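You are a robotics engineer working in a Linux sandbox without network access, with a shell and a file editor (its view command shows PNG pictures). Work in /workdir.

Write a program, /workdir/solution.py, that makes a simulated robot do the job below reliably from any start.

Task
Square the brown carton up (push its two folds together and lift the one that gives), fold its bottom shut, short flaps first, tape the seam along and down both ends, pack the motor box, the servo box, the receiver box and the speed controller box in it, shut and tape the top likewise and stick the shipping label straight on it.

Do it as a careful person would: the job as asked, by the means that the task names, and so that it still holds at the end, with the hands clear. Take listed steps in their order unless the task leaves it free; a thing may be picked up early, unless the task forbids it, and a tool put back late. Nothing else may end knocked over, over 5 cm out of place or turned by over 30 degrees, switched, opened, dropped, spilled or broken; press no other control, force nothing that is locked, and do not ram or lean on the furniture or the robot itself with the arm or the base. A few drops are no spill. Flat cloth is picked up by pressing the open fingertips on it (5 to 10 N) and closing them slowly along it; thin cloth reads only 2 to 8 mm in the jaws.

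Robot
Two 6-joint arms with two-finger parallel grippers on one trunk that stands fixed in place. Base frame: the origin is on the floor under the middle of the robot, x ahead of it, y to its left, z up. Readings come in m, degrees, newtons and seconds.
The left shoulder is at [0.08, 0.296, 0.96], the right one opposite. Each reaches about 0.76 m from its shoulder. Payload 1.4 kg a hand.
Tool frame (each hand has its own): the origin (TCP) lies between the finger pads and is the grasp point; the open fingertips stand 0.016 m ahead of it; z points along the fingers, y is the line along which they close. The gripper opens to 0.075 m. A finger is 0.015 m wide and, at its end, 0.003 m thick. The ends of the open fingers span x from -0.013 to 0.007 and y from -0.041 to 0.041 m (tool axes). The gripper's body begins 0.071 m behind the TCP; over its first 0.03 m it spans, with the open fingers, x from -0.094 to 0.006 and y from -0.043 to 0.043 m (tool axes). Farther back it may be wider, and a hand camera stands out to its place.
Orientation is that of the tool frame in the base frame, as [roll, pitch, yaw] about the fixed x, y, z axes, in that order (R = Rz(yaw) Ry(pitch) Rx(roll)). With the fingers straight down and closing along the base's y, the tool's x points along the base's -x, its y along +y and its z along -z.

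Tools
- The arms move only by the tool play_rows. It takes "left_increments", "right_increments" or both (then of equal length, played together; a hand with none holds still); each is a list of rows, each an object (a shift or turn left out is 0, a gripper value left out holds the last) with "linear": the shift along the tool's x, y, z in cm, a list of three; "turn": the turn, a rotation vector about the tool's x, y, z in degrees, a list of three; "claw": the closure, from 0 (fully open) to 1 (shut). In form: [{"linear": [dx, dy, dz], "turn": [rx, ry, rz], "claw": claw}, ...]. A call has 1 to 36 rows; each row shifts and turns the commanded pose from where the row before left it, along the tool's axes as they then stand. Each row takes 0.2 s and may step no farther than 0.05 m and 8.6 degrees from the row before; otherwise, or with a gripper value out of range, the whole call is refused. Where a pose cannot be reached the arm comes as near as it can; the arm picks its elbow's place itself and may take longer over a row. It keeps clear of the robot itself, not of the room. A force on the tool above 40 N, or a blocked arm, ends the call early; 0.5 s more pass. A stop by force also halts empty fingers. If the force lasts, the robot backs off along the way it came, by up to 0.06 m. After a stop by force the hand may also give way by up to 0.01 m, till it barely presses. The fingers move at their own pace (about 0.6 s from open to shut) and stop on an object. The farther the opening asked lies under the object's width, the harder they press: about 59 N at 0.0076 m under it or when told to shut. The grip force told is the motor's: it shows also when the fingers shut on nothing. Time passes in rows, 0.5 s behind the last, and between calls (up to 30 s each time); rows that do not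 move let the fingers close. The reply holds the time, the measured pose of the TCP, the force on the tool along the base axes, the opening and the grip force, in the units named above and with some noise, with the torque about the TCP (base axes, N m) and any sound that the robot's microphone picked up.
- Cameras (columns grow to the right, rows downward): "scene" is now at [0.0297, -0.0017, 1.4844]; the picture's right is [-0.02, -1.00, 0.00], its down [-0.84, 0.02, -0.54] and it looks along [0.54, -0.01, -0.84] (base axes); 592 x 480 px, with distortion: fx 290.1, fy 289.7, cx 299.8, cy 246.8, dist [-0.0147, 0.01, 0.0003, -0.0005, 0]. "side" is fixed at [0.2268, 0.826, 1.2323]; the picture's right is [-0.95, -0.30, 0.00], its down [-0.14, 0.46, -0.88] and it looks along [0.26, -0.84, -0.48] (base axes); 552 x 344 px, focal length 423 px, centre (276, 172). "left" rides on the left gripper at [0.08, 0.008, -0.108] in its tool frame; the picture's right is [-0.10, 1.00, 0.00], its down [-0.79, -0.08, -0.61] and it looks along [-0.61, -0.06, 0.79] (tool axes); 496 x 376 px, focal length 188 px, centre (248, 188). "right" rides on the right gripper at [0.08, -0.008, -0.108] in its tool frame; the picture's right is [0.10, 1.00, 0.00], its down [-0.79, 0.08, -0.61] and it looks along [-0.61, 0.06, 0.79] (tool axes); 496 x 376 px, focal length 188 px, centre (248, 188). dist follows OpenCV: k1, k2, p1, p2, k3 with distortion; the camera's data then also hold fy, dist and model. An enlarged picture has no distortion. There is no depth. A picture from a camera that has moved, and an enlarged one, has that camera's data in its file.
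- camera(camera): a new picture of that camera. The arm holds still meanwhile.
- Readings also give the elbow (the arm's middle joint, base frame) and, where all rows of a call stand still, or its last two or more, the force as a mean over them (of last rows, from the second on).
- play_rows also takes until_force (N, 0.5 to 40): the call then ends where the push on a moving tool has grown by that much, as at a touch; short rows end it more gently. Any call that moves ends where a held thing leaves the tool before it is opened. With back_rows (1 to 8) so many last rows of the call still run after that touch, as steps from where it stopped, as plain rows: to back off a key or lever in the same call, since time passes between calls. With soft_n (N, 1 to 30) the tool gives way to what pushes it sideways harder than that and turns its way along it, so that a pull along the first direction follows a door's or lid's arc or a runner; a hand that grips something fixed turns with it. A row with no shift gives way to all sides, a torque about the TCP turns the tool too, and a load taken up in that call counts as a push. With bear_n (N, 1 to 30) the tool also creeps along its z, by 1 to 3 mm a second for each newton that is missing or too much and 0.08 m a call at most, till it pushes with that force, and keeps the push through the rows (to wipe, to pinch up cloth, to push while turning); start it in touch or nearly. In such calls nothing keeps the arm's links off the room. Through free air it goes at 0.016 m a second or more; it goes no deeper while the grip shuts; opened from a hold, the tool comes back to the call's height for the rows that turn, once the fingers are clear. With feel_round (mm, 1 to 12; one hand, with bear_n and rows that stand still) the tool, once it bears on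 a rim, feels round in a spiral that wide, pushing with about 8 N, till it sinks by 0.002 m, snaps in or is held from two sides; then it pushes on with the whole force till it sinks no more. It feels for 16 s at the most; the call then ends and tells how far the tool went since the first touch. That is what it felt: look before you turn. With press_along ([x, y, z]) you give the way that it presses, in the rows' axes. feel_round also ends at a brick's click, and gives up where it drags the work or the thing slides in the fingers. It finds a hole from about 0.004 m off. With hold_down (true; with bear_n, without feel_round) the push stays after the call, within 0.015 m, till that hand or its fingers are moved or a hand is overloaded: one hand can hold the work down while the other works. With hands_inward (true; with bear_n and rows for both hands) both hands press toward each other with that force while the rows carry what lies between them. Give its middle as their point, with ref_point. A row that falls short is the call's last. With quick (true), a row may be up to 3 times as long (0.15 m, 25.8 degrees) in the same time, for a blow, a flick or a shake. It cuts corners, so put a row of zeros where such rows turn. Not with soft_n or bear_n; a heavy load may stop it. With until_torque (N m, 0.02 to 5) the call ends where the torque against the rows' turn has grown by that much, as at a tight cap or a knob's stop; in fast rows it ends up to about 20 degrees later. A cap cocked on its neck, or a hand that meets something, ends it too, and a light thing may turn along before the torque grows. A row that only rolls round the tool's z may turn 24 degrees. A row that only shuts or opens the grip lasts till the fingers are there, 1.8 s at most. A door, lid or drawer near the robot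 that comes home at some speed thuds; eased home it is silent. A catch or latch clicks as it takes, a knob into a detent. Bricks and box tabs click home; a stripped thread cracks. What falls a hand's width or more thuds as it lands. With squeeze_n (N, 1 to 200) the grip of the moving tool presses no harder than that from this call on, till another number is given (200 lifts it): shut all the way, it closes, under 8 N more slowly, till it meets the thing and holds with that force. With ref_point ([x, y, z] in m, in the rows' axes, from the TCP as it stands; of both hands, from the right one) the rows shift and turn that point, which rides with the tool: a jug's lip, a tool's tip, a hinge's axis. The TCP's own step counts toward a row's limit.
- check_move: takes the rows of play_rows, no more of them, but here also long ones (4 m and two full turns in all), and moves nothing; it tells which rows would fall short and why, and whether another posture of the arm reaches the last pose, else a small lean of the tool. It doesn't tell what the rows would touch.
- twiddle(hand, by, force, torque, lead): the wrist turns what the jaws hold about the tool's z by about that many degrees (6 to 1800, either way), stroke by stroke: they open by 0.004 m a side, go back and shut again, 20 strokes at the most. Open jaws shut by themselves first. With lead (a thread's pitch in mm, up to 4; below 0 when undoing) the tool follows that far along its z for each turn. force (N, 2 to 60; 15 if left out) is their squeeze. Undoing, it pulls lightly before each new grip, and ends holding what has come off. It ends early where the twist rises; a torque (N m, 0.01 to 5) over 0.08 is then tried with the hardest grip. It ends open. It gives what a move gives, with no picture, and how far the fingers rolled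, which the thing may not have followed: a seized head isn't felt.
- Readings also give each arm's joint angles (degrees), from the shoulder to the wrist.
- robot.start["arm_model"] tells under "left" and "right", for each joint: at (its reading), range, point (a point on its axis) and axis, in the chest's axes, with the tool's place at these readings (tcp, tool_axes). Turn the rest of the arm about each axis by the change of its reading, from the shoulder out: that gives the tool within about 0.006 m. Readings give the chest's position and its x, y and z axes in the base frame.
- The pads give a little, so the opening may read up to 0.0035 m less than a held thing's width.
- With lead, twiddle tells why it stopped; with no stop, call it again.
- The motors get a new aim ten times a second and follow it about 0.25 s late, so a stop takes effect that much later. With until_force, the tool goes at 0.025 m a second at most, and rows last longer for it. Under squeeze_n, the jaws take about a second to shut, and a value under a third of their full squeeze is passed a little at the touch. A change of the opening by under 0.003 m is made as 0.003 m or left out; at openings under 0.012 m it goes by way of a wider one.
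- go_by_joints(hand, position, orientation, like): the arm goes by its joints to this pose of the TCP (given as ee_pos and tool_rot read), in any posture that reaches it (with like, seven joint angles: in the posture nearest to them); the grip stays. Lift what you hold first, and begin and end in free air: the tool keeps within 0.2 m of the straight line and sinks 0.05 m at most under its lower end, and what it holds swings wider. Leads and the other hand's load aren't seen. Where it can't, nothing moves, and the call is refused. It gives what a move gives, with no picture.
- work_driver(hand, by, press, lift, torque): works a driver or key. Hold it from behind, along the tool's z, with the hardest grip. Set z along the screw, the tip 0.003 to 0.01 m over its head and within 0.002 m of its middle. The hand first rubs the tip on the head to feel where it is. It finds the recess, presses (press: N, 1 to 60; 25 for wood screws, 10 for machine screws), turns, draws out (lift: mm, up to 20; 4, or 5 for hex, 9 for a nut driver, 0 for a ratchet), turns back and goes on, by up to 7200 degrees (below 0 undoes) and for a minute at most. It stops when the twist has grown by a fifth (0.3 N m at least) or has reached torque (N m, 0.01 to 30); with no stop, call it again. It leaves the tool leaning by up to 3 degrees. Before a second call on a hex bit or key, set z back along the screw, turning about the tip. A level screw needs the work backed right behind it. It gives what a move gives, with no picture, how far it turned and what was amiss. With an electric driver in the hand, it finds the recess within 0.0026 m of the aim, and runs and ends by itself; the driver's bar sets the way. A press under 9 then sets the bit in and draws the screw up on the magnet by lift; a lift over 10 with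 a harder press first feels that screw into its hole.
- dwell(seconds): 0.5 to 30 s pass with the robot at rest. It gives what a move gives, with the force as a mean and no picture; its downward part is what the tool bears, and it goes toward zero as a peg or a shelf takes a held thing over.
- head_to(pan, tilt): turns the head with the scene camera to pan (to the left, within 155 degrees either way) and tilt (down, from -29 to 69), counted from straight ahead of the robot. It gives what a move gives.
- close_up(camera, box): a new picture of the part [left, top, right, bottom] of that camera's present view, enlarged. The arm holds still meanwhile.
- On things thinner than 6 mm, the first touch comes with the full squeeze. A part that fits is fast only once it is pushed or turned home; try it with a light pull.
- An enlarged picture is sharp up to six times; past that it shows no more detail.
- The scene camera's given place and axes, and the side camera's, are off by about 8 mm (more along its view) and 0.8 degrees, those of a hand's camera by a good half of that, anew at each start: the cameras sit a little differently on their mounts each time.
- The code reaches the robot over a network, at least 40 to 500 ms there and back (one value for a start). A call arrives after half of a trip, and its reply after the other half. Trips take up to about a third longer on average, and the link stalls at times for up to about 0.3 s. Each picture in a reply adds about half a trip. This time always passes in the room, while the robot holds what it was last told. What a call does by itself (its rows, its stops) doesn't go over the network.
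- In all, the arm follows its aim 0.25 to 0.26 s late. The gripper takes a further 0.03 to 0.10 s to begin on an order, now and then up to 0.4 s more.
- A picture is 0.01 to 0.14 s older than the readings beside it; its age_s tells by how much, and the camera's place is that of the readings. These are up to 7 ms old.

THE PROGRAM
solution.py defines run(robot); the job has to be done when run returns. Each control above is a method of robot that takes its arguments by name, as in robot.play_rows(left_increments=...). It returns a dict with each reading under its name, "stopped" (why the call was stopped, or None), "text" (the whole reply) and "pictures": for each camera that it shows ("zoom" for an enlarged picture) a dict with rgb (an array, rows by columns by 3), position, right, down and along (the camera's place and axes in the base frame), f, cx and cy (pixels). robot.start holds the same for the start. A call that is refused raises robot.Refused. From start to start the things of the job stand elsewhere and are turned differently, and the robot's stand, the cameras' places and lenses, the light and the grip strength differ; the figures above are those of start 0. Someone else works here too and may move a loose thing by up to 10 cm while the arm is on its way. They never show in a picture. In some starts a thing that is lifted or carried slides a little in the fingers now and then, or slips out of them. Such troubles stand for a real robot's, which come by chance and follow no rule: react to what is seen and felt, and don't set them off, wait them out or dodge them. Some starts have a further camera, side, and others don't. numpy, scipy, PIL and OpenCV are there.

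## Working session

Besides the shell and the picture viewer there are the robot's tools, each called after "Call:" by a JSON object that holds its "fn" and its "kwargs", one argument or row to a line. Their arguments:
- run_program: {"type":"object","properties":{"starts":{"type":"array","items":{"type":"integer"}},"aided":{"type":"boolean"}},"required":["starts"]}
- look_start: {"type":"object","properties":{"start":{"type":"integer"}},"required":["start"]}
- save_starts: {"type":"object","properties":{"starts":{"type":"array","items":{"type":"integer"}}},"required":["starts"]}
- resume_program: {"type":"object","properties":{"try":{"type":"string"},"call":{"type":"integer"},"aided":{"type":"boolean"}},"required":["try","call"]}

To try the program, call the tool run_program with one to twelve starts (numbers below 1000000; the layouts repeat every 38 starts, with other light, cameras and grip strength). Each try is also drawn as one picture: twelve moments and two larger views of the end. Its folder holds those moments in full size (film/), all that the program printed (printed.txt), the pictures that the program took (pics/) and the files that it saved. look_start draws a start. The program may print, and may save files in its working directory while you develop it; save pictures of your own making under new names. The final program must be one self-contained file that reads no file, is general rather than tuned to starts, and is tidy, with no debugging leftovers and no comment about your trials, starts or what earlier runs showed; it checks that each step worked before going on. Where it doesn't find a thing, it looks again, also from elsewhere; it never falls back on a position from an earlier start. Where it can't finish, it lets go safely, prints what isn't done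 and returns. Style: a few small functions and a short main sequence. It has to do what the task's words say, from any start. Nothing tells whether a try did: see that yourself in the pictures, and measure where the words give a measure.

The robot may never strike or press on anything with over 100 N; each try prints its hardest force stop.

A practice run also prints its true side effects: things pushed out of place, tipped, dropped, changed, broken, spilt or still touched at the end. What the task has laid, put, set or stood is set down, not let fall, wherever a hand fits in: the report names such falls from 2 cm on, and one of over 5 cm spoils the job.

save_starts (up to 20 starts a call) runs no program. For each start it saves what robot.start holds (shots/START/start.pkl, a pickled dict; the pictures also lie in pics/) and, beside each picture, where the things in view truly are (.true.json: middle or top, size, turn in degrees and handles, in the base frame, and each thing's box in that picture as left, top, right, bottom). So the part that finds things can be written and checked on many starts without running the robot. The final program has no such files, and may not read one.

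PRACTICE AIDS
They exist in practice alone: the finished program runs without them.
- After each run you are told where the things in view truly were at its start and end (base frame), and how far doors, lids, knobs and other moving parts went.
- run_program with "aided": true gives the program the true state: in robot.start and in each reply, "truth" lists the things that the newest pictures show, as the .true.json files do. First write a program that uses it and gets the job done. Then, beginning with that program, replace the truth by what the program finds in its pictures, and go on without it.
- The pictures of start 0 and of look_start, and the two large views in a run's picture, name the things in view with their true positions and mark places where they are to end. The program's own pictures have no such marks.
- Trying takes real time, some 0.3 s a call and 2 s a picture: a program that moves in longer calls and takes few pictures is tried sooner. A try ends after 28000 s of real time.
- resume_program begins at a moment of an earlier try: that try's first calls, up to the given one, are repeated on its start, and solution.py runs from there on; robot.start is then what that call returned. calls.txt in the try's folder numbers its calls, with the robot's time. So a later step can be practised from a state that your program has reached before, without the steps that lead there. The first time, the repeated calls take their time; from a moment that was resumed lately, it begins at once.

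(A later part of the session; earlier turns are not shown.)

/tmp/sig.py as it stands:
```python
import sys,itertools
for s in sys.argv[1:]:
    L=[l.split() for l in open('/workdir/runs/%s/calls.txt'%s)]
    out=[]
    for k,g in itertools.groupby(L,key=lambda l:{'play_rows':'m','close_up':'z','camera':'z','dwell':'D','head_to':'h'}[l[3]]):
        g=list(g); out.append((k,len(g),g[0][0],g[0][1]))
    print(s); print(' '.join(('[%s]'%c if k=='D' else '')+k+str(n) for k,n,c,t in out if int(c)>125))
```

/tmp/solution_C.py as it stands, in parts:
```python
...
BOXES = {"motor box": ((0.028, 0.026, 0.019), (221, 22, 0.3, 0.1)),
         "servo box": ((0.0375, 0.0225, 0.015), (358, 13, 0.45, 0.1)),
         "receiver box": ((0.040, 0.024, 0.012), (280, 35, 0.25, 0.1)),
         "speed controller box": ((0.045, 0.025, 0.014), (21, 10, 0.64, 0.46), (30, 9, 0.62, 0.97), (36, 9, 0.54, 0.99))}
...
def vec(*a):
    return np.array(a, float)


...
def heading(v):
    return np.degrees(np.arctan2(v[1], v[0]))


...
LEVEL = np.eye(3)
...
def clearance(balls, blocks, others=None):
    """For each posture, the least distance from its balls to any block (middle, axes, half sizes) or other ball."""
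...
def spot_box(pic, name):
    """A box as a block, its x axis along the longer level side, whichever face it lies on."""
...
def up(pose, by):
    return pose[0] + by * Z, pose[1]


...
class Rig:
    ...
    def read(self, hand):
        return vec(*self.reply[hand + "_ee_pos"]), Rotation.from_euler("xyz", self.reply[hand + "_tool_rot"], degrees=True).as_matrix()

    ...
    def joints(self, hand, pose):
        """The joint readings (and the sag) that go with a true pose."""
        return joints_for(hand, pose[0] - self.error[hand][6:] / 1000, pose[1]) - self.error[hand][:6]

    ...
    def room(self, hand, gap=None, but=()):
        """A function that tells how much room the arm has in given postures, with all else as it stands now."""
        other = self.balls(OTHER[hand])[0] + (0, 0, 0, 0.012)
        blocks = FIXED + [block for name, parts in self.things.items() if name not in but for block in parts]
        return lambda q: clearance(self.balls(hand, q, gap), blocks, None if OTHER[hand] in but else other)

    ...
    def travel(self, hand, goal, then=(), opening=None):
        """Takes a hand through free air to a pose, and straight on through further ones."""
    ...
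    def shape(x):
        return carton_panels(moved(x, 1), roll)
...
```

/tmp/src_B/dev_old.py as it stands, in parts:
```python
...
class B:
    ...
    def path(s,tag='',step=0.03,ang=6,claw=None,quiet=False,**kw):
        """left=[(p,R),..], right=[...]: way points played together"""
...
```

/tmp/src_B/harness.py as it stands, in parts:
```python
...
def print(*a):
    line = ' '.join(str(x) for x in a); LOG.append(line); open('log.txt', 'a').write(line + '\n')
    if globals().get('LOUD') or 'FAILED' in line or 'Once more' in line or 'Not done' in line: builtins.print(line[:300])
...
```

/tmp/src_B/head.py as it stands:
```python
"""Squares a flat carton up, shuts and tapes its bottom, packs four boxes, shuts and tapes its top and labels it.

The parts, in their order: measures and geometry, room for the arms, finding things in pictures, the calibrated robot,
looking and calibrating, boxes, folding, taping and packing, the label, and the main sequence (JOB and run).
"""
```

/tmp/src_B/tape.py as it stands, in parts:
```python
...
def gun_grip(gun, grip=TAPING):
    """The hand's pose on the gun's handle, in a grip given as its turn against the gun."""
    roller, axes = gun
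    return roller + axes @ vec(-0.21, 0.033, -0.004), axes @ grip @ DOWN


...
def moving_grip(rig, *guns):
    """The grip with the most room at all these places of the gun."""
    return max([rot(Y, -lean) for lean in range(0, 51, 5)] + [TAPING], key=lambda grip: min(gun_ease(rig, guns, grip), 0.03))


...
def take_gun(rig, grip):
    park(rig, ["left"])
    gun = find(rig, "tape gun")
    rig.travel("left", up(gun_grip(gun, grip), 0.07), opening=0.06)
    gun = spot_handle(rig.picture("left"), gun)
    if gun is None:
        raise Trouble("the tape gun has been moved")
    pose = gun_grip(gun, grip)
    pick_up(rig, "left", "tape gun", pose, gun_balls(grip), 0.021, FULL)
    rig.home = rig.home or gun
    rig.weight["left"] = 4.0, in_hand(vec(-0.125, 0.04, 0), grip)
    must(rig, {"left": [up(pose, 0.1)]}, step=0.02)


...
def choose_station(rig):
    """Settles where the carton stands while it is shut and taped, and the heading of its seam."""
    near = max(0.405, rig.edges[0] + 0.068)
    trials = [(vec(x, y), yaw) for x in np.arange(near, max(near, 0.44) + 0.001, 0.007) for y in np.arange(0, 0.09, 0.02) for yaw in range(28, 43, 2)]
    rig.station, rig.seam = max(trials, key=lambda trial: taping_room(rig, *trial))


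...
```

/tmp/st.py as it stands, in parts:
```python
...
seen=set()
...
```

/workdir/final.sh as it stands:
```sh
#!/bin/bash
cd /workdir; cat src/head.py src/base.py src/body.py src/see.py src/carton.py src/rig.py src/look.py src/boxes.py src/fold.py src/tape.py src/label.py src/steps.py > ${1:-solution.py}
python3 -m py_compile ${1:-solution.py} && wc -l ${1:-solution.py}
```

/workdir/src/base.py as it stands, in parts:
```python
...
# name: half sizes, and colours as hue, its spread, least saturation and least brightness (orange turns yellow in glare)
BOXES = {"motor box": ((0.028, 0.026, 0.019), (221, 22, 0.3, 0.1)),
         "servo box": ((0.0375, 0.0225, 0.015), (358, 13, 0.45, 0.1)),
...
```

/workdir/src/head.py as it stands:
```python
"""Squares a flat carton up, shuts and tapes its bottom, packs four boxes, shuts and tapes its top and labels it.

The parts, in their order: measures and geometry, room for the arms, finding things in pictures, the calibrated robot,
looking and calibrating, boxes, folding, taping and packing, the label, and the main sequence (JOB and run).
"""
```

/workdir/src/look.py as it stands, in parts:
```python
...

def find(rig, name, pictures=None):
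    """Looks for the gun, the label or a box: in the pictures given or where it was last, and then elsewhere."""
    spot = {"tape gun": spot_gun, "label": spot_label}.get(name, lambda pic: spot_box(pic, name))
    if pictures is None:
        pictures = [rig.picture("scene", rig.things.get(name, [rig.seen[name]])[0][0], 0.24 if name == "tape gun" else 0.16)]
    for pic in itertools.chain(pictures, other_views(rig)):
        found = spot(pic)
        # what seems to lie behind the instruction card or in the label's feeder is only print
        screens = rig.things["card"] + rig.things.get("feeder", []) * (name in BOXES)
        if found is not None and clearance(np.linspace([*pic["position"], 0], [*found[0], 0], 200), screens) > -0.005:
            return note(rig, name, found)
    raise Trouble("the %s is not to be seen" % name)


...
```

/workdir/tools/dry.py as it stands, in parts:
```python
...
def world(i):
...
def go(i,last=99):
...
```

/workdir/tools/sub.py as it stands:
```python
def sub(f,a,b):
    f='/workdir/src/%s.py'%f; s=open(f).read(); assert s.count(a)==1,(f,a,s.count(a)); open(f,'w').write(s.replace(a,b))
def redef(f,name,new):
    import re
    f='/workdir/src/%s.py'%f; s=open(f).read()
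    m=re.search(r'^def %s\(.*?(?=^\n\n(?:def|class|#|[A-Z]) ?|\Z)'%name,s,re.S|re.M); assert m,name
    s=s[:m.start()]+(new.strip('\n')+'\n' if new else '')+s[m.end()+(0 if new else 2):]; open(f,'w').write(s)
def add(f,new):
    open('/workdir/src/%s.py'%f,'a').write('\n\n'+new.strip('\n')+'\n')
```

View /workdir/runs/136_start122/film.png

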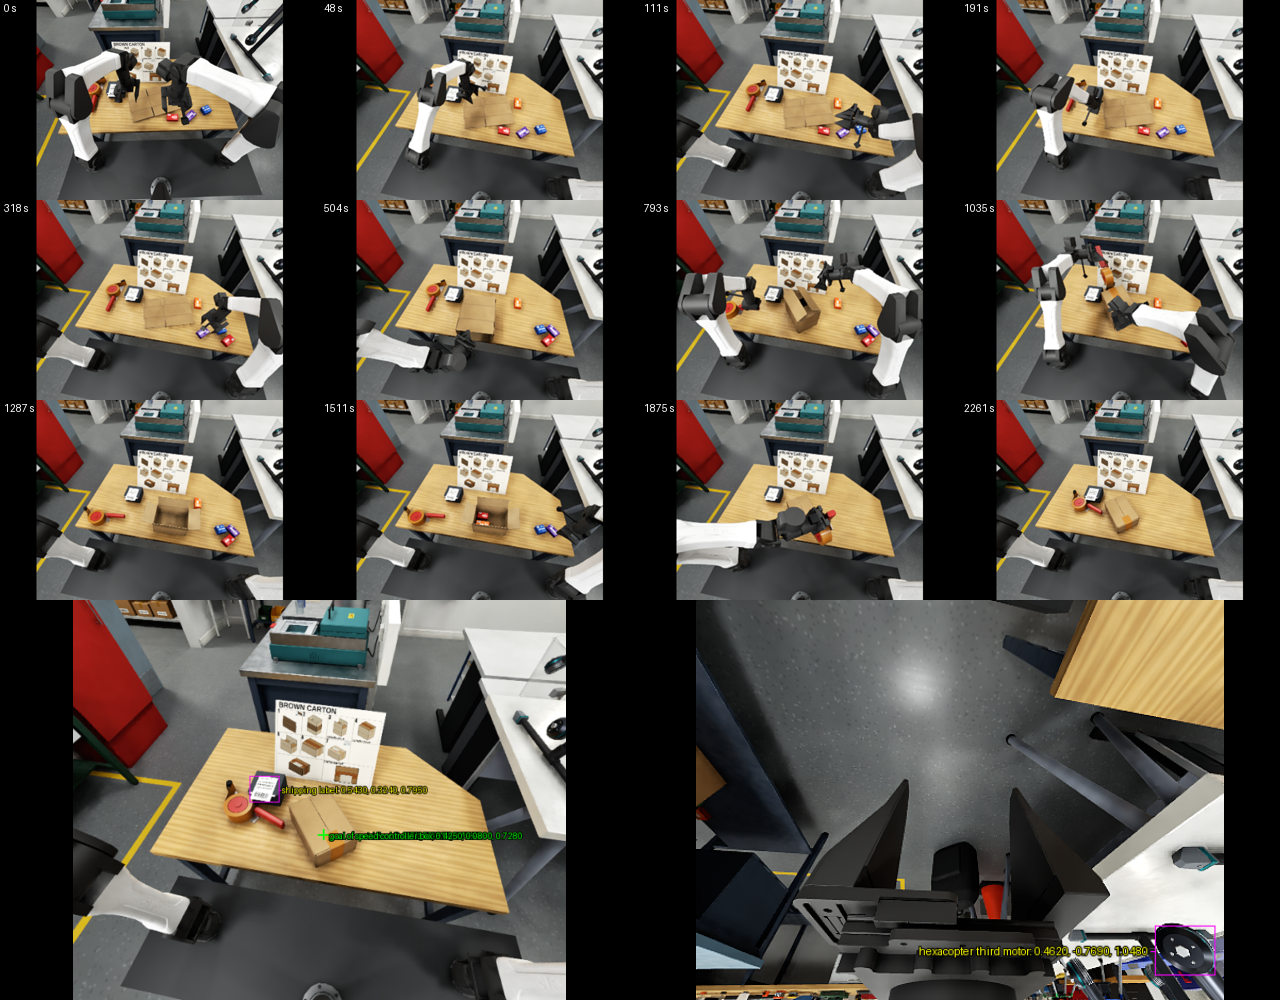

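View /workdir/runs/136_start140/film.png

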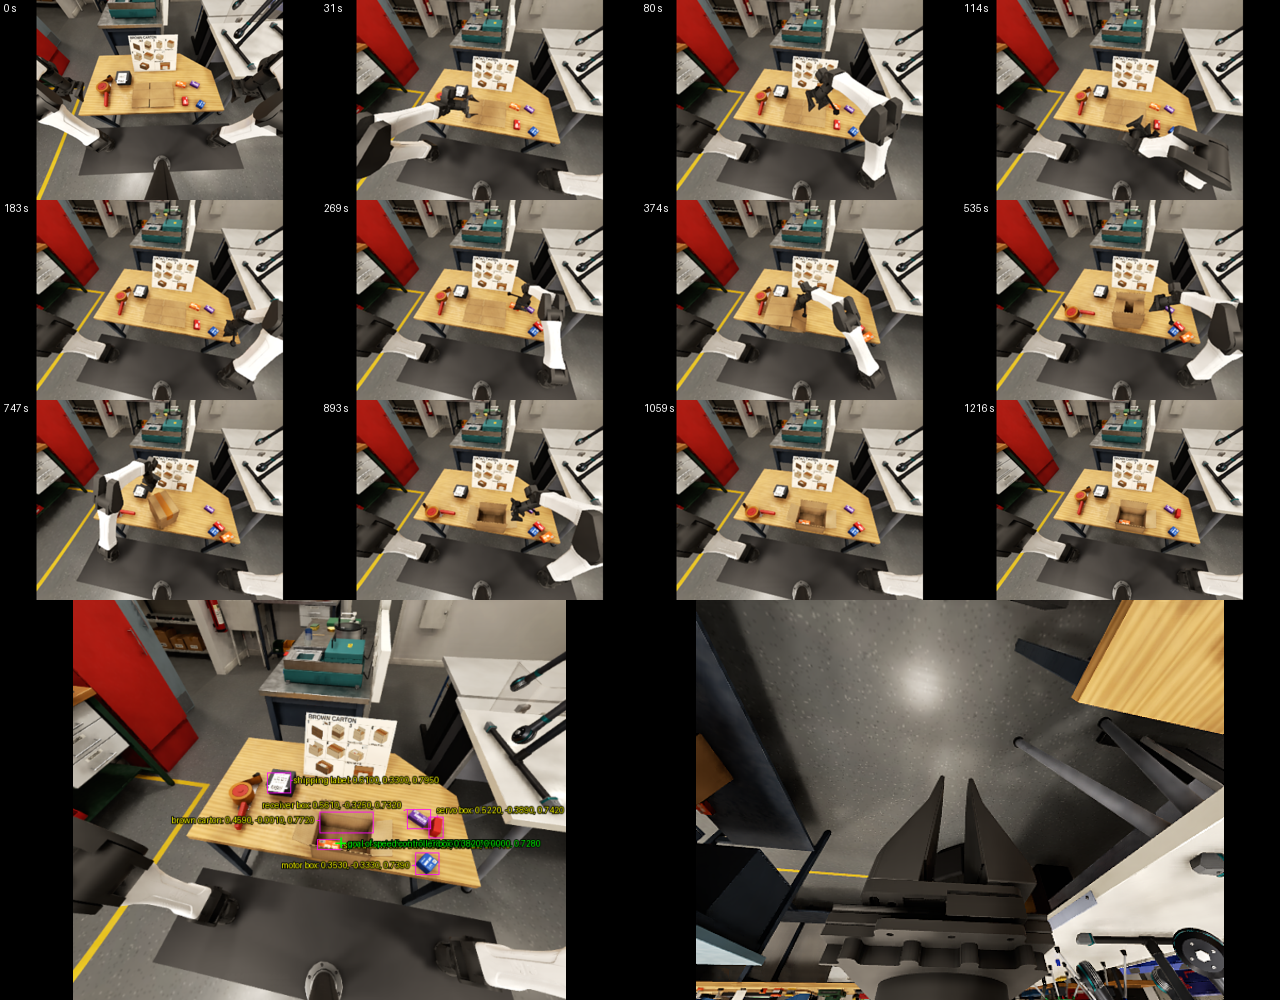

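```bash
cd /workdir; awk '/^def (fit_box|refit_box|spot_box|spot_slide|box_outline)\(/{p=1} p{print} /^$/{if(p&&++n%2==0)p=0}' src/see.py; grep -n "BOXES\[" src/see.py; python3 - <<'E'
from PIL import Image
import glob
f=sorted(glob.glob('/workdir/runs/136_start122/pics/*.png'))[-3:]+['/workdir/runs/136_start140/pics/523_zoom.png']
print(f)
W=Image.new('RGB',(1000,800))
for k,n in enumerate(f): W.paste(Image.open(n).convert('RGB').resize((500,400)),(500*(k%2),400*(k//2)))
W.save('/workdir/v/b.png')
E
```

```text
def spot_box(pic, name):
    """A box as a block, its x axis along the longer level side, whichever face it lies on."""
    half, (_, s, v) = BOXES[name][0], colours(pic["rgb"])
    found = [(0.07, None)]
    for outline in box_outlines(pic, name, 60):
        patch = covered(pic, outline) > 0
        printed = (patch & (s < 0.35) & (v > 0.45)).sum() > 0.02 * patch.sum()
        middle = cast(pic, (outline.min(axis=0) + outline.max(axis=0)) / 2, TABLE + half[2])[0]
        if not (printed and whole(pic, outline) and 0.0012 < cv2.contourArea(np.float32(outline)) * pixel_size(pic, middle) ** 2 < 0.011):
            continue
        edges = Edges(cropped(pic, middle, 0.09), middle)
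        for order, doubt in (((0, 1, 2), 1), ((0, 2, 1), 0.7), ((1, 2, 0), 0.7)):
            sizes = vec(*half)[list(order)]

            def block(x):
                return vec(x[0], x[1], TABLE + sizes[2]), rot(Z, x[2]), sizes
            x, _, share = edges.fit(lambda x: faces(*block(x)), [vec(*middle[:2], 0)], 0.016, 90)
            found.append((doubt * share * overlap(pic, faces(*block(x)), outline), block(x)))
        if max(score for score, _ in found) > 0.15:
            break
    return max(found, key=lambda f: f[0])[1]

def refit_box(pic, name, block):
    """A box's block, set right by a close picture along its length, if the box still lies about there."""
    middle, axes, half = block

    def moved(x):
        return vec(*x[:2], middle[2]), rot(Z, x[2]), half
    x = Edges(cropped(pic, middle, 0.09), middle).fit(lambda x: faces(*moved(x)), [vec(*middle[:2], heading(axes[:, 0]))], 0.016, 10)[0]
    along = (x[:2] - middle[:2]) @ axes[:2, 0]
    if abs(along) < 0.025 and any(overlap(pic, faces(*moved(x)), outline) > 0.6 for outline in box_outlines(pic, name, 60)):
        # a slanting view tells little of the distance
        x[:2] -= along * axes[:2, 0] * np.linalg.norm(unit(middle - pic["position"])[:2])
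        return moved(x)

def spot_slide(pic, name, block):
    """How far along its length a held box lies from a block, if it lies that way at all."""
    (middle, axes, half), pic = block, dict(pic, shown=np.ones_like(pic["shown"]))
    fits = [(overlap(pic, faces(middle + by * axes[:, 0], axes, half), outline), by)
            for outline in box_outlines(pic, name, 200) for by in np.arange(-0.06, 0.061, 0.002)]
    return max(fits + [(0.5, None)], key=lambda f: f[0])[1]


59:    tints = [vec(*BOXES[name][1]) + (0, 0, 0.1, 0), *BOXES[name][1:]]
181:    half, (_, s, v) = BOXES[name][0], colours(pic["rgb"])
['/workdir/runs/136_start122/pics/933_zoom.png', '/workdir/runs/136_start122/pics/935_left.png', '/workdir/runs/136_start122/pics/941_zoom.png', '/workdir/runs/136_start140/pics/523_zoom.png']
```

View /workdir/v/b.png

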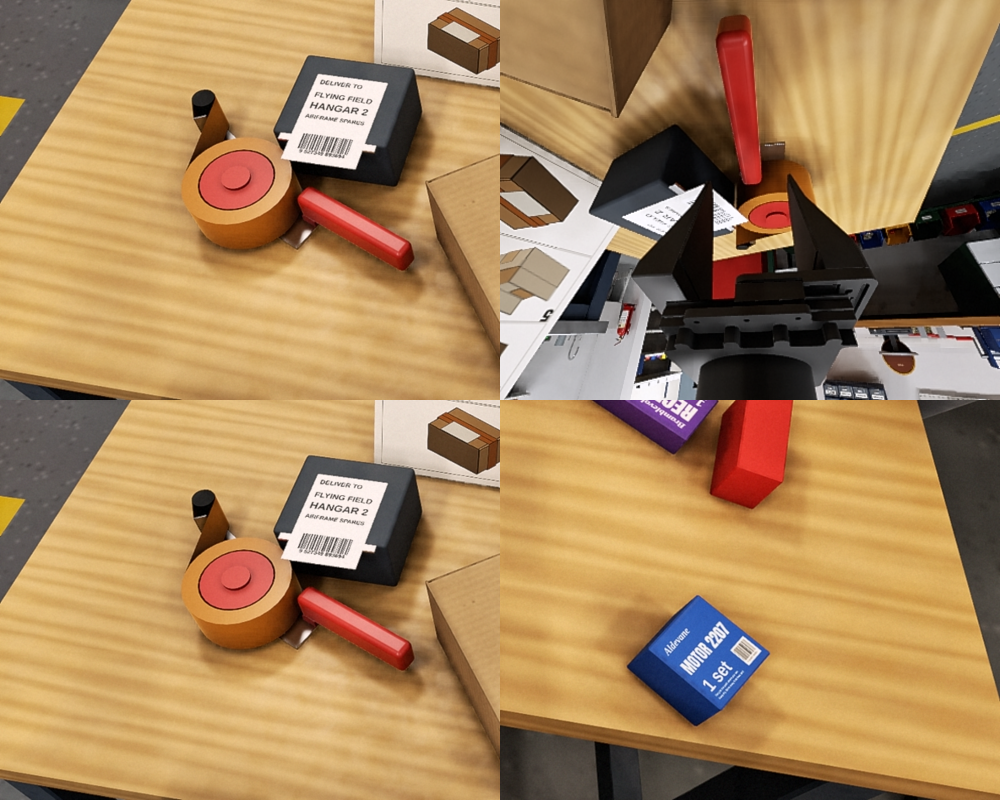

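```bash
cd /workdir; cp -r src /tmp/src_C; python3 - <<'E'
exec(open('/workdir/tools/sub.py').read())
sub('see','''def spot_box(pic, name):
    """A box as a block, its x axis along the longer level side, whichever face it lies on."""''','''def spot_box(pic, name, blank=False):
    """A box as a block, its x axis along the longer level side, whichever face it lies on. blank: even if no print shows."""''')
sub('see','''        printed = (patch''','''        printed = blank or (patch''')
sub('look','''    for pic in itertools.chain(pictures, other_views(rig)):
        found = spot(pic)
''','''    for found, pic in itertools.chain(((spot(pic), pic) for pic in itertools.chain(pictures, other_views(rig))), tumbled(rig, name)):
''')
sub('look','''def find(rig, name, pictures=None):''','''def tumbled(rig, name):
    """Sightings of a box that has fallen and shows no print. They count only clear of the gun and the carton, whose colours are alike."""
    for pic in other_views(rig) if name in BOXES and rig.ready else ():
        block = spot_box(pic, name, True)
        if block and clearance(np.r_[block[0], 0.01][None], rig.things["carton"] + rig.things["tape gun"]) > 0:
            yield block, pic


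def find(rig, name, pictures=None):''')
sub('look','''rig.things["carton"] + rig.things["tape gun"]) > 0''','''rig.things["carton"] + rig.things.get("tape gun", [])) > 0''')
sub('tape','''    rig.travel("left", up(gun_grip(gun, grip), 0.07), opening=0.06)
''','''    cramped = rig.room("left", 0.06, ["tape gun", "right", "table"])(rig.joints("left", gun_grip(gun, grip)))[0] < 0
    rig.travel("left", up(gun_grip(gun, grip), 0.07), opening=0.036 if cramped else 0.06)
''')
E
./final.sh /tmp/solution_D.py; cat > /tmp/t140.py <<'E'
import json,sys; sys.path.insert(0,'/tmp')
from solution_D import *
from PIL import Image
import solution_D as S
def load(n,run='136_start140'):
    p=json.load(open('/workdir/runs/%s/pics/%s.json'%(run,n))); p={k:(np.array(v) if isinstance(v,list) else v) for k,v in p.items()}
    p['rgb']=np.array(Image.open('/workdir/runs/%s/pics/%s.png'%(run,n)).convert('RGB')); p['shown']=np.ones(p['rgb'].shape[:2],np.uint8); return p
P=[load('%d_zoom'%k) for k in (523,524,525,526)]
for p in P:
    b=spot_box(p,'servo box',True); print(spot_box(p,'servo box') is None, b and (b[0].round(3),round(heading(b[1][:,0])),b[2]))
class R: ready=True; seen={}; things={'card':[], 'carton':[(vec(.38,0,.77),LEVEL,vec(.08,.11,.05))]}
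S.other_views=lambda rig: iter(P[1:])
print(S.find(R,'servo box',P[:1])[0], S.find(R,'motor box',P[:1])[0])
E
python3 /tmp/t140.py & (sed -i 's/opening=0.036 if cramped else 0.06)/opening=0.036 if cramped else 0.06)/' src/tape.py; cat > /tmp/g.py <<'E'
import sys; sys.argv=['x']
exec(open('/workdir/tools/dry.py').read().split("if __name__")[0])
out=[]
for i in range(38):
    rig=world(i); choose_station(rig) if 0 else None
    gun=rig.seen['tape gun']; grip=moving_grip(rig,gun)
    out.append(round(1000*rig.room("left", 0.06, ["tape gun", "right", "table"])(rig.joints("left", gun_grip(gun, grip)))[0]))
print(out); go(8)
E
python3 /tmp/g.py); wait; for r in 12{5,6,7,8,9} 13{0,1,2,3,4,5,6}; do n=$(ls -d runs/${r}_* | wc -l); echo $r $n $(stat -c '%w' runs/${r}_*/pics runs/${r}_* | sort | head -1 | cut -c12-19) $(stat -c '%z' runs/${r}_*/film.png | sort | cut -c12-16 | tr '\n' ' ') $(cat runs/${r}_*/calls.txt | wc -l); done
```

```text
2053 /tmp/solution_D.py
True None
True (array([ 0.516, -0.396,  0.742]), -16, array([0.0375, 0.015 , 0.0225]))
True None
True None
[ 0.51615698 -0.39564336  0.7425    ] [ 0.34814458 -0.33884351  0.739     ]
[71, 106, 60, 42, 66, 55, 56, 43, 61, 89, 50, 30, 60, 61, 65, 60, 54, 74, 47, 44, 28, 74, 50, 61, 64, 20, 50, 26, 61, 44, 59, 75, 55, 70, 53, 70, 79, 57]
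8 calls 357 cpu 14 3 tape_seam:arms -5(play_rows/low) pack:motor  0(play_rows/low) tape_seam:arms -7(play_rows/low)
125 1 15:30:04 15:53 640
126 8 16:05:27 16:27 16:34 16:36 16:36 16:37 16:37 16:37 16:38 5385
127 1 16:41:15 16:52 386
128 1 16:56:54 17:09 414
129 12 17:12:36 17:17 17:49 17:51 17:52 17:52 17:52 17:52 17:53 17:54 17:56 17:57 17:57 7945
130 1 18:09:02 18:21 326
131 1 18:22:14 18:23 318
132 1 18:24:43 18:27 349
133 12 18:30:02 18:39 18:42 18:54 18:54 19:02 19:02 19:02 19:02 19:03 19:05 19:06 19:06 6887
134 12 19:35:41 20:09 20:13 20:15 20:16 20:16 20:16 20:17 20:17 20:18 20:19 20:21 20:22 8281
135 12 20:31:03 20:42 21:22 21:23 21:24 21:25 21:25 21:26 21:28 21:30 21:30 21:30 21:30 7899
136 12 21:44:15 22:21 22:36 22:38 22:38 22:40 22:41 22:42 22:43 22:43 22:43 22:46 22:53 8487
```

```bash
cd /workdir; ./final.sh; cmp solution.py /tmp/solution_D.py; python3 -c "import solution"
```

```text
2053 solution.py
```

Call:
{"fn": "run_program", "kwargs": {
  "starts": [160,178,133,136,141,150]
}}

```text
start 160: the program ran to its end; ended at 1946 s after 722 calls; force stops 1, the hardest at 42 N; side effects: none; picture: runs/137_start160/film.png
truly, at the start (base frame, m): motor box middle [0.388, -0.332, 0.739], turned 112.0 degrees; brown carton inside top [0.421, 0.1, 0.798], turned -74.0 degrees; servo box middle [0.34, -0.089, 0.735], turned 87.0 degrees; receiver box middle [0.351, -0.216, 0.732], turned -48.0 degrees; speed controller box middle [0.587, -0.183, 0.734], turned 1.0 degrees; shipping label middle [0.543, 0.324, 0.795], turned -90.0 degrees; brown carton right bottom flap middle [0.432, -0.084, 0.724], turned to -0.0 degrees (shut 90.0, open 0.0); brown carton back bottom flap middle [0.42, -0.056, 0.731], turned to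 0.0 degrees (shut 90.0, open 0.0); brown carton left bottom flap middle [0.374, 0.118, 0.728], turned to 0.0 degrees (shut 90.0, open 0.0); brown carton right wall middle [0.514, -0.061, 0.724], turned to 2.0 degrees (shut 90.0, open 0.0); brown carton front bottom flap middle [0.379, 0.088, 0.722], turned to 0.0 degrees (shut 90.0, open 0.0); brown carton back wall middle [0.506, -0.032, 0.731], turned to 178.0 degrees (shut 90.0, open 0.0); brown carton left wall middle [0.456, 0.141, 0.728], turned to 2.0 degrees (shut 90.0, open 0.0); brown carton right top flap middle [0.596, -0.037, 0.724], turned to -0.0 degrees (shut 90.0, open 0.0); brown carton left top flap middle [0.537, 0.165, 0.728], turned to 0.0 degrees (shut 90.0, open 0.0); brown carton back top flap middle [0.591, -0.007, 0.731], turned to 0.0 degrees (shut 90.0, open 0.0)
truly, at the end (base frame, m): motor box middle [0.437, 0.051, 0.745], turned -143.0 degrees; brown carton inside top [0.431, 0.085, 0.728], turned -141.0 degrees; servo box middle [0.495, 0.092, 0.742], turned 39.0 degrees; receiver box middle [0.374, 0.082, 0.739], turned 39.0 degrees; speed controller box middle [0.449, 0.135, 0.741], turned 41.0 degrees; shipping label middle [0.543, 0.324, 0.795], turned -90.0 degrees; hexacopter third motor middle [0.462, -0.769, 1.048], turned to -0.0 degrees (shut 0.0, open 360.0)
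truly, parts that move: brown carton right bottom flap turns from 90 (shut) to 0 (open) degrees: -0 at the start, -0 to 144.3 on the way, 89.7 at the end; brown carton back bottom flap turns from 90 (shut) to 0 (open) degrees: 0 at the start, -1.5 to 90.3 on the way, 90 at the end; brown carton left bottom flap turns from 90 (shut) to 0 (open) degrees: 0 at the start, 0 to 144.3 on the way, 89.7 at the end; brown carton right wall turns from 90 (shut) to 0 (open) degrees: 2 at the start, 2 to 135 on the way, 90.4 at the end; brown carton front bottom flap turns from 90 (shut) to 0 (open) degrees: 0 at the start, -1.5 to 90.3 on the way, 90 at the end; brown carton back wall turns from 90 (shut) to 0 (open) degrees: 178 at the start, 45 to 178 on the way, 89.6 at the end; brown carton left wall turns from 90 (shut) to 0 (open) degrees: 2 at the start, 2 to 135 on the way, 90.4 at the end; brown carton right top flap turns from 90 (shut) to 0 (open) degrees: -0 at the start, -106.4 to 140.6 on the way, 90 at the end
Once more, since a hand was stopped.
Once more, since the left arm was stopped on its way.
Once more, since the left arm was stopped on its way.
Stopped, since the tape does not hold. Not done: shut and tape the top; stick the label on.

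start 178: the program ran to its end; ended at 316 s after 170 calls; force stops 0; side effects: none; picture: runs/137_start178/film.png
truly, at the start (base frame, m): brown carton middle [0.475, 0.135, 0.722], turned -90.0 degrees; motor box middle [0.353, -0.333, 0.739], turned -39.0 degrees; brown carton inside top [0.43, 0.135, 0.798], turned -90.0 degrees; servo box middle [0.39, -0.21, 0.735], turned -2.0 degrees; receiver box middle [0.561, -0.325, 0.732], turned 55.0 degrees; speed controller box middle [0.566, -0.197, 0.734], turned -109.0 degrees; shipping label middle [0.61, 0.33, 0.795], turned -90.0 degrees; brown carton left bottom flap middle [0.39, 0.165, 0.728], turned to 0.0 degrees (shut 90.0, open 0.0); brown carton front bottom flap middle [0.386, 0.135, 0.722], turned to 0.0 degrees (shut 90.0, open 0.0); brown carton left wall middle [0.475, 0.165, 0.728], turned to 2.0 degrees (shut 90.0, open 0.0); brown carton back bottom flap middle [0.386, -0.015, 0.731], turned to 0.0 degrees (shut 90.0, open 0.0); brown carton back wall middle [0.475, -0.015, 0.731], turned to 178.0 degrees (shut 90.0, open 0.0); brown carton right bottom flap middle [0.39, -0.045, 0.724], turned to -0.0 degrees (shut 90.0, open 0.0); brown carton left top flap middle [0.56, 0.165, 0.728], turned to 0.0 degrees (shut 90.0, open 0.0); brown carton front top flap middle [0.564, 0.135, 0.722], turned to 0.0 degrees (shut 90.0, open 0.0); brown carton right wall middle [0.475, -0.045, 0.724], turned to 2.0 degrees (shut 90.0, open 0.0)
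truly, at the end (base frame, m): brown carton middle [0.475, 0.135, 0.722], turned -90.0 degrees; motor box middle [0.353, -0.333, 0.739], turned -39.0 degrees; brown carton inside top [0.43, 0.135, 0.798], turned -90.0 degrees; servo box middle [0.39, -0.21, 0.735], turned -2.0 degrees; receiver box middle [0.561, -0.325, 0.732], turned 55.0 degrees; speed controller box middle [0.566, -0.197, 0.734], turned -109.0 degrees; shipping label middle [0.61, 0.33, 0.795], turned -90.0 degrees
truly, parts that move: brown carton left bottom flap turns from 90 (shut) to 0 (open) degrees: 0 at the start, 0 to 0 on the way, 0 at the end; brown carton front bottom flap turns from 90 (shut) to 0 (open) degrees: 0 at the start, 0 to 0 on the way, 0 at the end; brown carton left wall turns from 90 (shut) to 0 (open) degrees: 2 at the start, 2 to 2 on the way, 2 at the end; brown carton back bottom flap turns from 90 (shut) to 0 (open) degrees: 0 at the start, 0 to 0 on the way, 0 at the end; brown carton back wall turns from 90 (shut) to 0 (open) degrees: 178 at the start, 178 to 178 on the way, 178 at the end; brown carton right bottom flap turns from 90 (shut) to 0 (open) degrees: -0 at the start, -0 to -0 on the way, -0 at the end; brown carton left top flap turns from 90 (shut) to 0 (open) degrees: 0 at the start, 0 to 0 on the way, 0 at the end; brown carton front top flap turns from 90 (shut) to 0 (open) degrees: 0 at the start, 0 to 0 on the way, 0 at the end
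Once more, since the tape gun is not to be seen.
Once more, since the tape gun is not to be seen.
Stopped, since the things on the table are not to be found. Not done: find the things and make room; square the carton up; shut and tape the bottom; pack the four boxes; shut and tape the top; stick the label on.

start 133: the program ran to its end; ended at 1826 s after 674 calls; force stops 0; side effects: none; picture: runs/137_start133/film.png
truly, at the start (base frame, m): motor box middle [0.502, -0.391, 0.739], turned 152.0 degrees; brown carton inside top [0.43, 0.135, 0.798], turned -90.0 degrees; servo box middle [0.644, -0.156, 0.735], turned -67.0 degrees; receiver box middle [0.577, -0.298, 0.732], turned -26.0 degrees; speed controller box middle [0.414, -0.396, 0.734], turned 88.0 degrees; shipping label middle [0.61, 0.33, 0.795], turned -90.0 degrees; brown carton left bottom flap middle [0.39, 0.165, 0.728], turned to 0.0 degrees (shut 90.0, open 0.0); brown carton front bottom flap middle [0.386, 0.135, 0.722], turned to 0.0 degrees (shut 90.0, open 0.0); brown carton left wall middle [0.475, 0.165, 0.728], turned to 2.0 degrees (shut 90.0, open 0.0); brown carton back bottom flap middle [0.386, -0.015, 0.731], turned to 0.0 degrees (shut 90.0, open 0.0); brown carton right bottom flap middle [0.39, -0.045, 0.724], turned to -0.0 degrees (shut 90.0, open 0.0); brown carton left top flap middle [0.56, 0.165, 0.728], turned to 0.0 degrees (shut 90.0, open 0.0); brown carton back wall middle [0.475, -0.015, 0.731], turned to 178.0 degrees (shut 90.0, open 0.0); brown carton front top flap middle [0.564, 0.135, 0.722], turned to 0.0 degrees (shut 90.0, open 0.0); brown carton right wall middle [0.475, -0.045, 0.724], turned to 2.0 degrees (shut 90.0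, open 0.0); brown carton back top flap middle [0.564, -0.015, 0.731], turned to 0.0 degrees (shut 90.0, open 0.0)
truly, at the end (base frame, m): brown carton middle [0.485, 0.009, 0.772], turned -144.0 degrees; motor box middle [0.449, 0.035, 0.745], turned -142.0 degrees; brown carton inside top [0.44, 0.071, 0.728], turned -144.0 degrees; servo box middle [0.507, 0.078, 0.742], turned 35.0 degrees; receiver box middle [0.384, 0.071, 0.739], turned 36.0 degrees; speed controller box middle [0.467, 0.124, 0.741], turned -146.0 degrees; shipping label middle [0.417, 0.082, 0.825], turned -54.0 degrees
truly, parts that move: brown carton left bottom flap turns from 90 (shut) to 0 (open) degrees: 0 at the start, 0 to 145.5 on the way, 89.7 at the end; brown carton front bottom flap turns from 90 (shut) to 0 (open) degrees: 0 at the start, -1.5 to 90.4 on the way, 90 at the end; brown carton left wall turns from 90 (shut) to 0 (open) degrees: 2 at the start, 2 to 135 on the way, 91.5 at the end; brown carton back bottom flap turns from 90 (shut) to 0 (open) degrees: 0 at the start, -1.5 to 90.3 on the way, 90 at the end; brown carton right bottom flap turns from 90 (shut) to 0 (open) degrees: -0 at the start, -0 to 143.6 on the way, 89.7 at the end; brown carton left top flap turns from 90 (shut) to 0 (open) degrees: 0 at the start, -108.6 to 143 on the way, 90 at the end; brown carton back wall turns from 90 (shut) to 0 (open) degrees: 178 at the start, 45 to 178 on the way, 88.5 at the end; brown carton front top flap turns from 90 (shut) to 0 (open) degrees: 0 at the start, -21.5 to 90.3 on the way, 90.2 at the end
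Once more, since the receiver box lies badly in the fingers.
Once more, since the motor box has been moved.
The carton is packed, taped and labelled.

start 136: the program ran to its end; ended at 1541 s after 638 calls; force stops 0; side effects: none; picture: runs/137_start136/film.png
truly, at the start (base frame, m): brown carton middle [0.501, 0.153, 0.722], turned -98.0 degrees; motor box middle [0.41, -0.378, 0.739], turned 68.0 degrees; brown carton inside top [0.457, 0.159, 0.798], turned -98.0 degrees; servo box middle [0.549, -0.306, 0.735], turned 40.0 degrees; receiver box middle [0.392, -0.283, 0.732], turned -147.0 degrees; speed controller box middle [0.395, -0.175, 0.734], turned -170.0 degrees; shipping label middle [0.639, 0.317, 0.795], turned -92.0 degrees; brown carton back bottom flap middle [0.392, 0.017, 0.731], turned to 0.0 degrees (shut 90.0, open 0.0); brown carton back wall middle [0.48, 0.005, 0.731], turned to 178.0 degrees (shut 90.0, open 0.0); brown carton back top flap middle [0.568, -0.007, 0.731], turned to 0.0 degrees (shut 90.0, open 0.0); brown carton front bottom flap middle [0.413, 0.165, 0.722], turned to 0.0 degrees (shut 90.0, open 0.0); brown carton left bottom flap middle [0.421, 0.195, 0.728], turned to 0.0 degrees (shut 90.0, open 0.0); red tape gun middle [0.571, 0.482, 0.749], turned 8.0 degrees; brown carton left wall middle [0.505, 0.183, 0.728], turned to 2.0 degrees (shut 90.0, open 0.0)
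truly, at the end (base frame, m): brown carton middle [0.487, 0.016, 0.772], turned -147.0 degrees; motor box middle [0.449, 0.045, 0.745], turned 34.0 degrees; brown carton inside top [0.446, 0.081, 0.728], turned -147.0 degrees; servo box middle [0.519, 0.087, 0.742], turned 32.0 degrees; receiver box middle [0.385, 0.08, 0.739], turned 35.0 degrees; speed controller box middle [0.47, 0.128, 0.741], turned -145.0 degrees; shipping label middle [0.425, 0.092, 0.825], turned -56.0 degrees
truly, parts that move: brown carton back bottom flap turns from 90 (shut) to 0 (open) degrees: 0 at the start, -1.5 to 90.3 on the way, 90 at the end; brown carton back wall turns from 90 (shut) to 0 (open) degrees: 178 at the start, 45 to 178 on the way, 90.8 at the end; brown carton back top flap turns from 90 (shut) to 0 (open) degrees: 0 at the start, -35.2 to 90.3 on the way, 90.3 at the end; brown carton front bottom flap turns from 90 (shut) to 0 (open) degrees: 0 at the start, -1.4 to 90.3 on the way, 90 at the end; brown carton left bottom flap turns from 90 (shut) to 0 (open) degrees: 0 at the start, 0 to 143.2 on the way, 89.7 at the end; brown carton left wall turns from 90 (shut) to 0 (open) degrees: 2 at the start, 2 to 135 on the way, 89.2 at the end; brown carton left top flap turns from 90 (shut) to 0 (open) degrees: 0 at the start, -103.7 to 133.9 on the way, 90 at the end; brown carton front top flap turns from 90 (shut) to 0 (open) degrees: 0 at the start, -18 to 90.3 on the way, 90.2 at the end
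The carton is packed, taped and labelled.

start 141: the program ran to its end; ended at 1650 s after 647 calls; force stops 0; side effects: none; picture: runs/137_start141/film.png
truly, at the start (base frame, m): brown carton middle [0.509, 0.205, 0.722], turned -105.0 degrees; motor box middle [0.42, -0.202, 0.739], turned -159.0 degrees; brown carton inside top [0.466, 0.217, 0.798], turned -105.0 degrees; servo box middle [0.564, -0.308, 0.735], turned 39.0 degrees; receiver box middle [0.441, -0.101, 0.732], turned -82.0 degrees; speed controller box middle [0.612, -0.115, 0.734], turned -89.0 degrees; shipping label middle [0.569, 0.401, 0.795], turned -91.0 degrees; brown carton front bottom flap middle [0.423, 0.228, 0.722], turned to 0.0 degrees (shut 90.0, open 0.0); brown carton left bottom flap middle [0.435, 0.256, 0.728], turned to 0.0 degrees (shut 90.0, open 0.0); brown carton back bottom flap middle [0.383, 0.084, 0.731], turned to 0.0 degrees (shut 90.0, open 0.0); brown carton right bottom flap middle [0.379, 0.054, 0.724], turned to -0.0 degrees (shut 90.0, open 0.0); brown carton left wall middle [0.517, 0.234, 0.728], turned to 2.0 degrees (shut 90.0, open 0.0); brown carton back wall middle [0.469, 0.06, 0.731], turned to 178.0 degrees (shut 90.0, open 0.0); brown carton right wall middle [0.461, 0.031, 0.724], turned to 2.0 degrees (shut 90.0, open 0.0); hexacopter third motor middle [0.512, -0.669, 1.048], turned to -0.0 degrees (shut 0.0, open 360.0); brown carton left top flap middle [0.599, 0.211, 0.728], turned to 0.0 degrees (shut 90.0, open 0.0)
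truly, at the end (base frame, m): brown carton middle [0.483, 0.018, 0.772], turned -144.0 degrees; motor box middle [0.44, 0.046, 0.745], turned -144.0 degrees; brown carton inside top [0.438, 0.08, 0.728], turned -144.0 degrees; servo box middle [0.507, 0.095, 0.742], turned 34.0 degrees; receiver box middle [0.377, 0.077, 0.739], turned -144.0 degrees; speed controller box middle [0.464, 0.137, 0.741], turned 37.0 degrees; shipping label middle [0.416, 0.091, 0.825], turned -54.0 degrees
truly, parts that move: brown carton front bottom flap turns from 90 (shut) to 0 (open) degrees: 0 at the start, -1.5 to 90.3 on the way, 90 at the end; brown carton left bottom flap turns from 90 (shut) to 0 (open) degrees: 0 at the start, 0 to 144 on the way, 89.7 at the end; brown carton back bottom flap turns from 90 (shut) to 0 (open) degrees: 0 at the start, -1.5 to 90.4 on the way, 90 at the end; brown carton right bottom flap turns from 90 (shut) to 0 (open) degrees: -0 at the start, -0 to 142.6 on the way, 89.7 at the end; brown carton left wall turns from 90 (shut) to 0 (open) degrees: 2 at the start, 2 to 135 on the way, 90 at the end; brown carton back wall turns from 90 (shut) to 0 (open) degrees: 178 at the start, 45 to 178 on the way, 90 at the end; brown carton right wall turns from 90 (shut) to 0 (open) degrees: 2 at the start, 2 to 92.5 on the way, 90 at the end; hexacopter third motor turns from 0 (shut) to 360 (open) degrees: -0 at the start, -0 to -0 on the way, -0 at the end
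The carton is packed, taped and labelled.

start 150: the program ran to its end; ended at 1639 s after 650 calls; force stops 0; side effects: none; picture: runs/137_start150/film.png
truly, at the start (base frame, m): motor box middle [0.392, -0.369, 0.739], turned 77.0 degrees; brown carton inside top [0.377, 0.117, 0.798], turned -74.0 degrees; servo box middle [0.636, -0.216, 0.735], turned -166.0 degrees; receiver box middle [0.542, -0.346, 0.732], turned 113.0 degrees; speed controller box middle [0.442, -0.214, 0.734], turned 119.0 degrees; shipping label middle [0.626, 0.315, 0.795], turned -87.0 degrees; brown carton left bottom flap middle [0.33, 0.135, 0.728], turned to 0.0 degrees (shut 90.0, open 0.0); brown carton left wall middle [0.412, 0.158, 0.728], turned to 2.0 degrees (shut 90.0, open 0.0); brown carton front bottom flap middle [0.334, 0.105, 0.722], turned to 0.0 degrees (shut 90.0, open 0.0); brown carton left top flap middle [0.493, 0.181, 0.728], turned to 0.0 degrees (shut 90.0, open 0.0); brown carton front top flap middle [0.505, 0.154, 0.722], turned to 0.0 degrees (shut 90.0, open 0.0); brown carton back bottom flap middle [0.375, -0.039, 0.731], turned to 0.0 degrees (shut 90.0, open 0.0); brown carton right bottom flap middle [0.387, -0.067, 0.724], turned to -0.0 degrees (shut 90.0, open 0.0); brown carton back wall middle [0.461, -0.015, 0.731], turned to 178.0 degrees (shut 90.0, open 0.0); brown carton right wall middle [0.469, -0.044, 0.724], turned to 2.0 degrees (shut 90.0, open 0.0); brown carton back top flap middle [0.546, 0.009, 0.731], turned to 0.0 degrees (shut 90.0, open 0.0)
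truly, at the end (base frame, m): brown carton middle [0.485, 0.021, 0.772], turned -147.0 degrees; motor box middle [0.447, 0.052, 0.745], turned 34.0 degrees; brown carton inside top [0.442, 0.085, 0.728], turned -147.0 degrees; servo box middle [0.512, 0.096, 0.742], turned -145.0 degrees; receiver box middle [0.382, 0.085, 0.739], turned 34.0 degrees; speed controller box middle [0.468, 0.138, 0.741], turned -147.0 degrees; shipping label middle [0.423, 0.1, 0.825], turned -55.0 degrees
truly, parts that move: brown carton left bottom flap turns from 90 (shut) to 0 (open) degrees: 0 at the start, -0.3 to 145.9 on the way, 89.7 at the end; brown carton left wall turns from 90 (shut) to 0 (open) degrees: 2 at the start, 2 to 135 on the way, 90.2 at the end; brown carton front bottom flap turns from 90 (shut) to 0 (open) degrees: 0 at the start, 0 to 90.3 on the way, 90 at the end; brown carton left top flap turns from 90 (shut) to 0 (open) degrees: 0 at the start, -108.1 to 138.3 on the way, 90 at the end; brown carton front top flap turns from 90 (shut) to 0 (open) degrees: 0 at the start, -21.9 to 90.3 on the way, 90.2 at the end; brown carton back bottom flap turns from 90 (shut) to 0 (open) degrees: 0 at the start, -0.9 to 90.3 on the way, 90 at the end; brown carton right bottom flap turns from 90 (shut) to 0 (open) degrees: -0 at the start, -0.1 to 143.2 on the way, 89.7 at the end; brown carton back wall turns from 90 (shut) to 0 (open) degrees: 178 at the start, 45 to 178 on the way, 89.8 at the end
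The carton is packed, taped and labelled.
```

```bash
cd /workdir; awk '/^def (spot_gun)\(/{p=1} p{print} /^$/{if(p&&++n%2==0)p=0}' src/see.py; python3 /tmp/sig.py 137_start160 | tail -c 330; ls runs/137_start178/pics | grep png | sed -n 28,36p | tr '\n' ' '; python3 - <<'E'
from PIL import Image
import glob
g=lambda s,k='*zoom*': sorted(glob.glob('/workdir/runs/137_start%d/pics/%s.png'%(s,k)))
f=[g(178,'*')[31]]+[sorted(glob.glob('/workdir/runs/137_start160/film/*'))[-1],g(160)[-1]]+[g(s)[-1] for s in (133,136,141,150)]+[sorted(glob.glob('/workdir/runs/136_start%d/pics/*zoom*.png'%s))[-1] for s in (147,117,125,129,134,138,142,144,148,149)]
W=Image.new('RGB',(1800,900))
for k,n in enumerate(f): W.paste(Image.open(n).convert('RGB').resize((300,300)),(300*(k%6),300*(k//6)))
W.save('/workdir/v/b.png'); print(f[0])
E
```

```text
def spot_gun(pic):
    """The roller's place and the axes of the tape gun as it lies on its side, from its red hub and handle."""
    red = coloured(pic, 0, 13, 0.4)
    for outline in outlines(red, 100):
        rim = np.float32(cast(pic, outline, TABLE + 0.058)[:, :2] * 1000)
        hub, radius = cv2.minEnclosingCircle(rim)
        hub = vec(hub[0] / 1000, hub[1] / 1000, TABLE + 0.029)
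        spokes = cast(pic, np.argwhere(red)[:, ::-1] + 0.5, hub[2]) - hub
        handle = spokes[np.abs(np.linalg.norm(spokes, axis=1) - 0.15) < 0.022]
        if abs(radius - 35) < 4 and cv2.contourArea(rim) > 2.7 * radius ** 2 and len(handle) * pixel_size(pic, hub) ** 2 > 0.0005:
            axes = rot(Z, heading(-np.median(handle, axis=0)) - 10.8)
            return hub - axes @ HUB_PLACE, axes


2 m1 z2 m5 z1 m6 z1 m1 z2 m5 z1 m1 z1 m6 z2 m1 z2 m2 z3 m1 z2 m5 z1 m2 z1 m6 z2 m1 z2 m2 z3 m1 z2 m5 z1 m1 z1 m6 z2 m1 z2 m1 z3 m1 z2 m5 z1 m1 z1 m6 z2 m2 z2 m2 z1 m3 [523]D1 m4 z3 m2 z1 m5 z1 m2 z1 m4 [547]D1 m4 z9 m1 z1 m5 z1 m3 z1 m12 z1 m20 z6 m2 z1 m5 z2 m1 z1 m5 z1 m3 z1 m12 z1 m20 z7 m1 z1 m5 z1 m3 z1 m19 z4 m1 z1 m11 z1
062_zoom.png 064_zoom.png 067_zoom.png 069_zoom.png 071_zoom.png 074_zoom.png 078_zoom.png 079_zoom.png 080_zoom.png /workdir/runs/137_start178/pics/071_zoom.png
```

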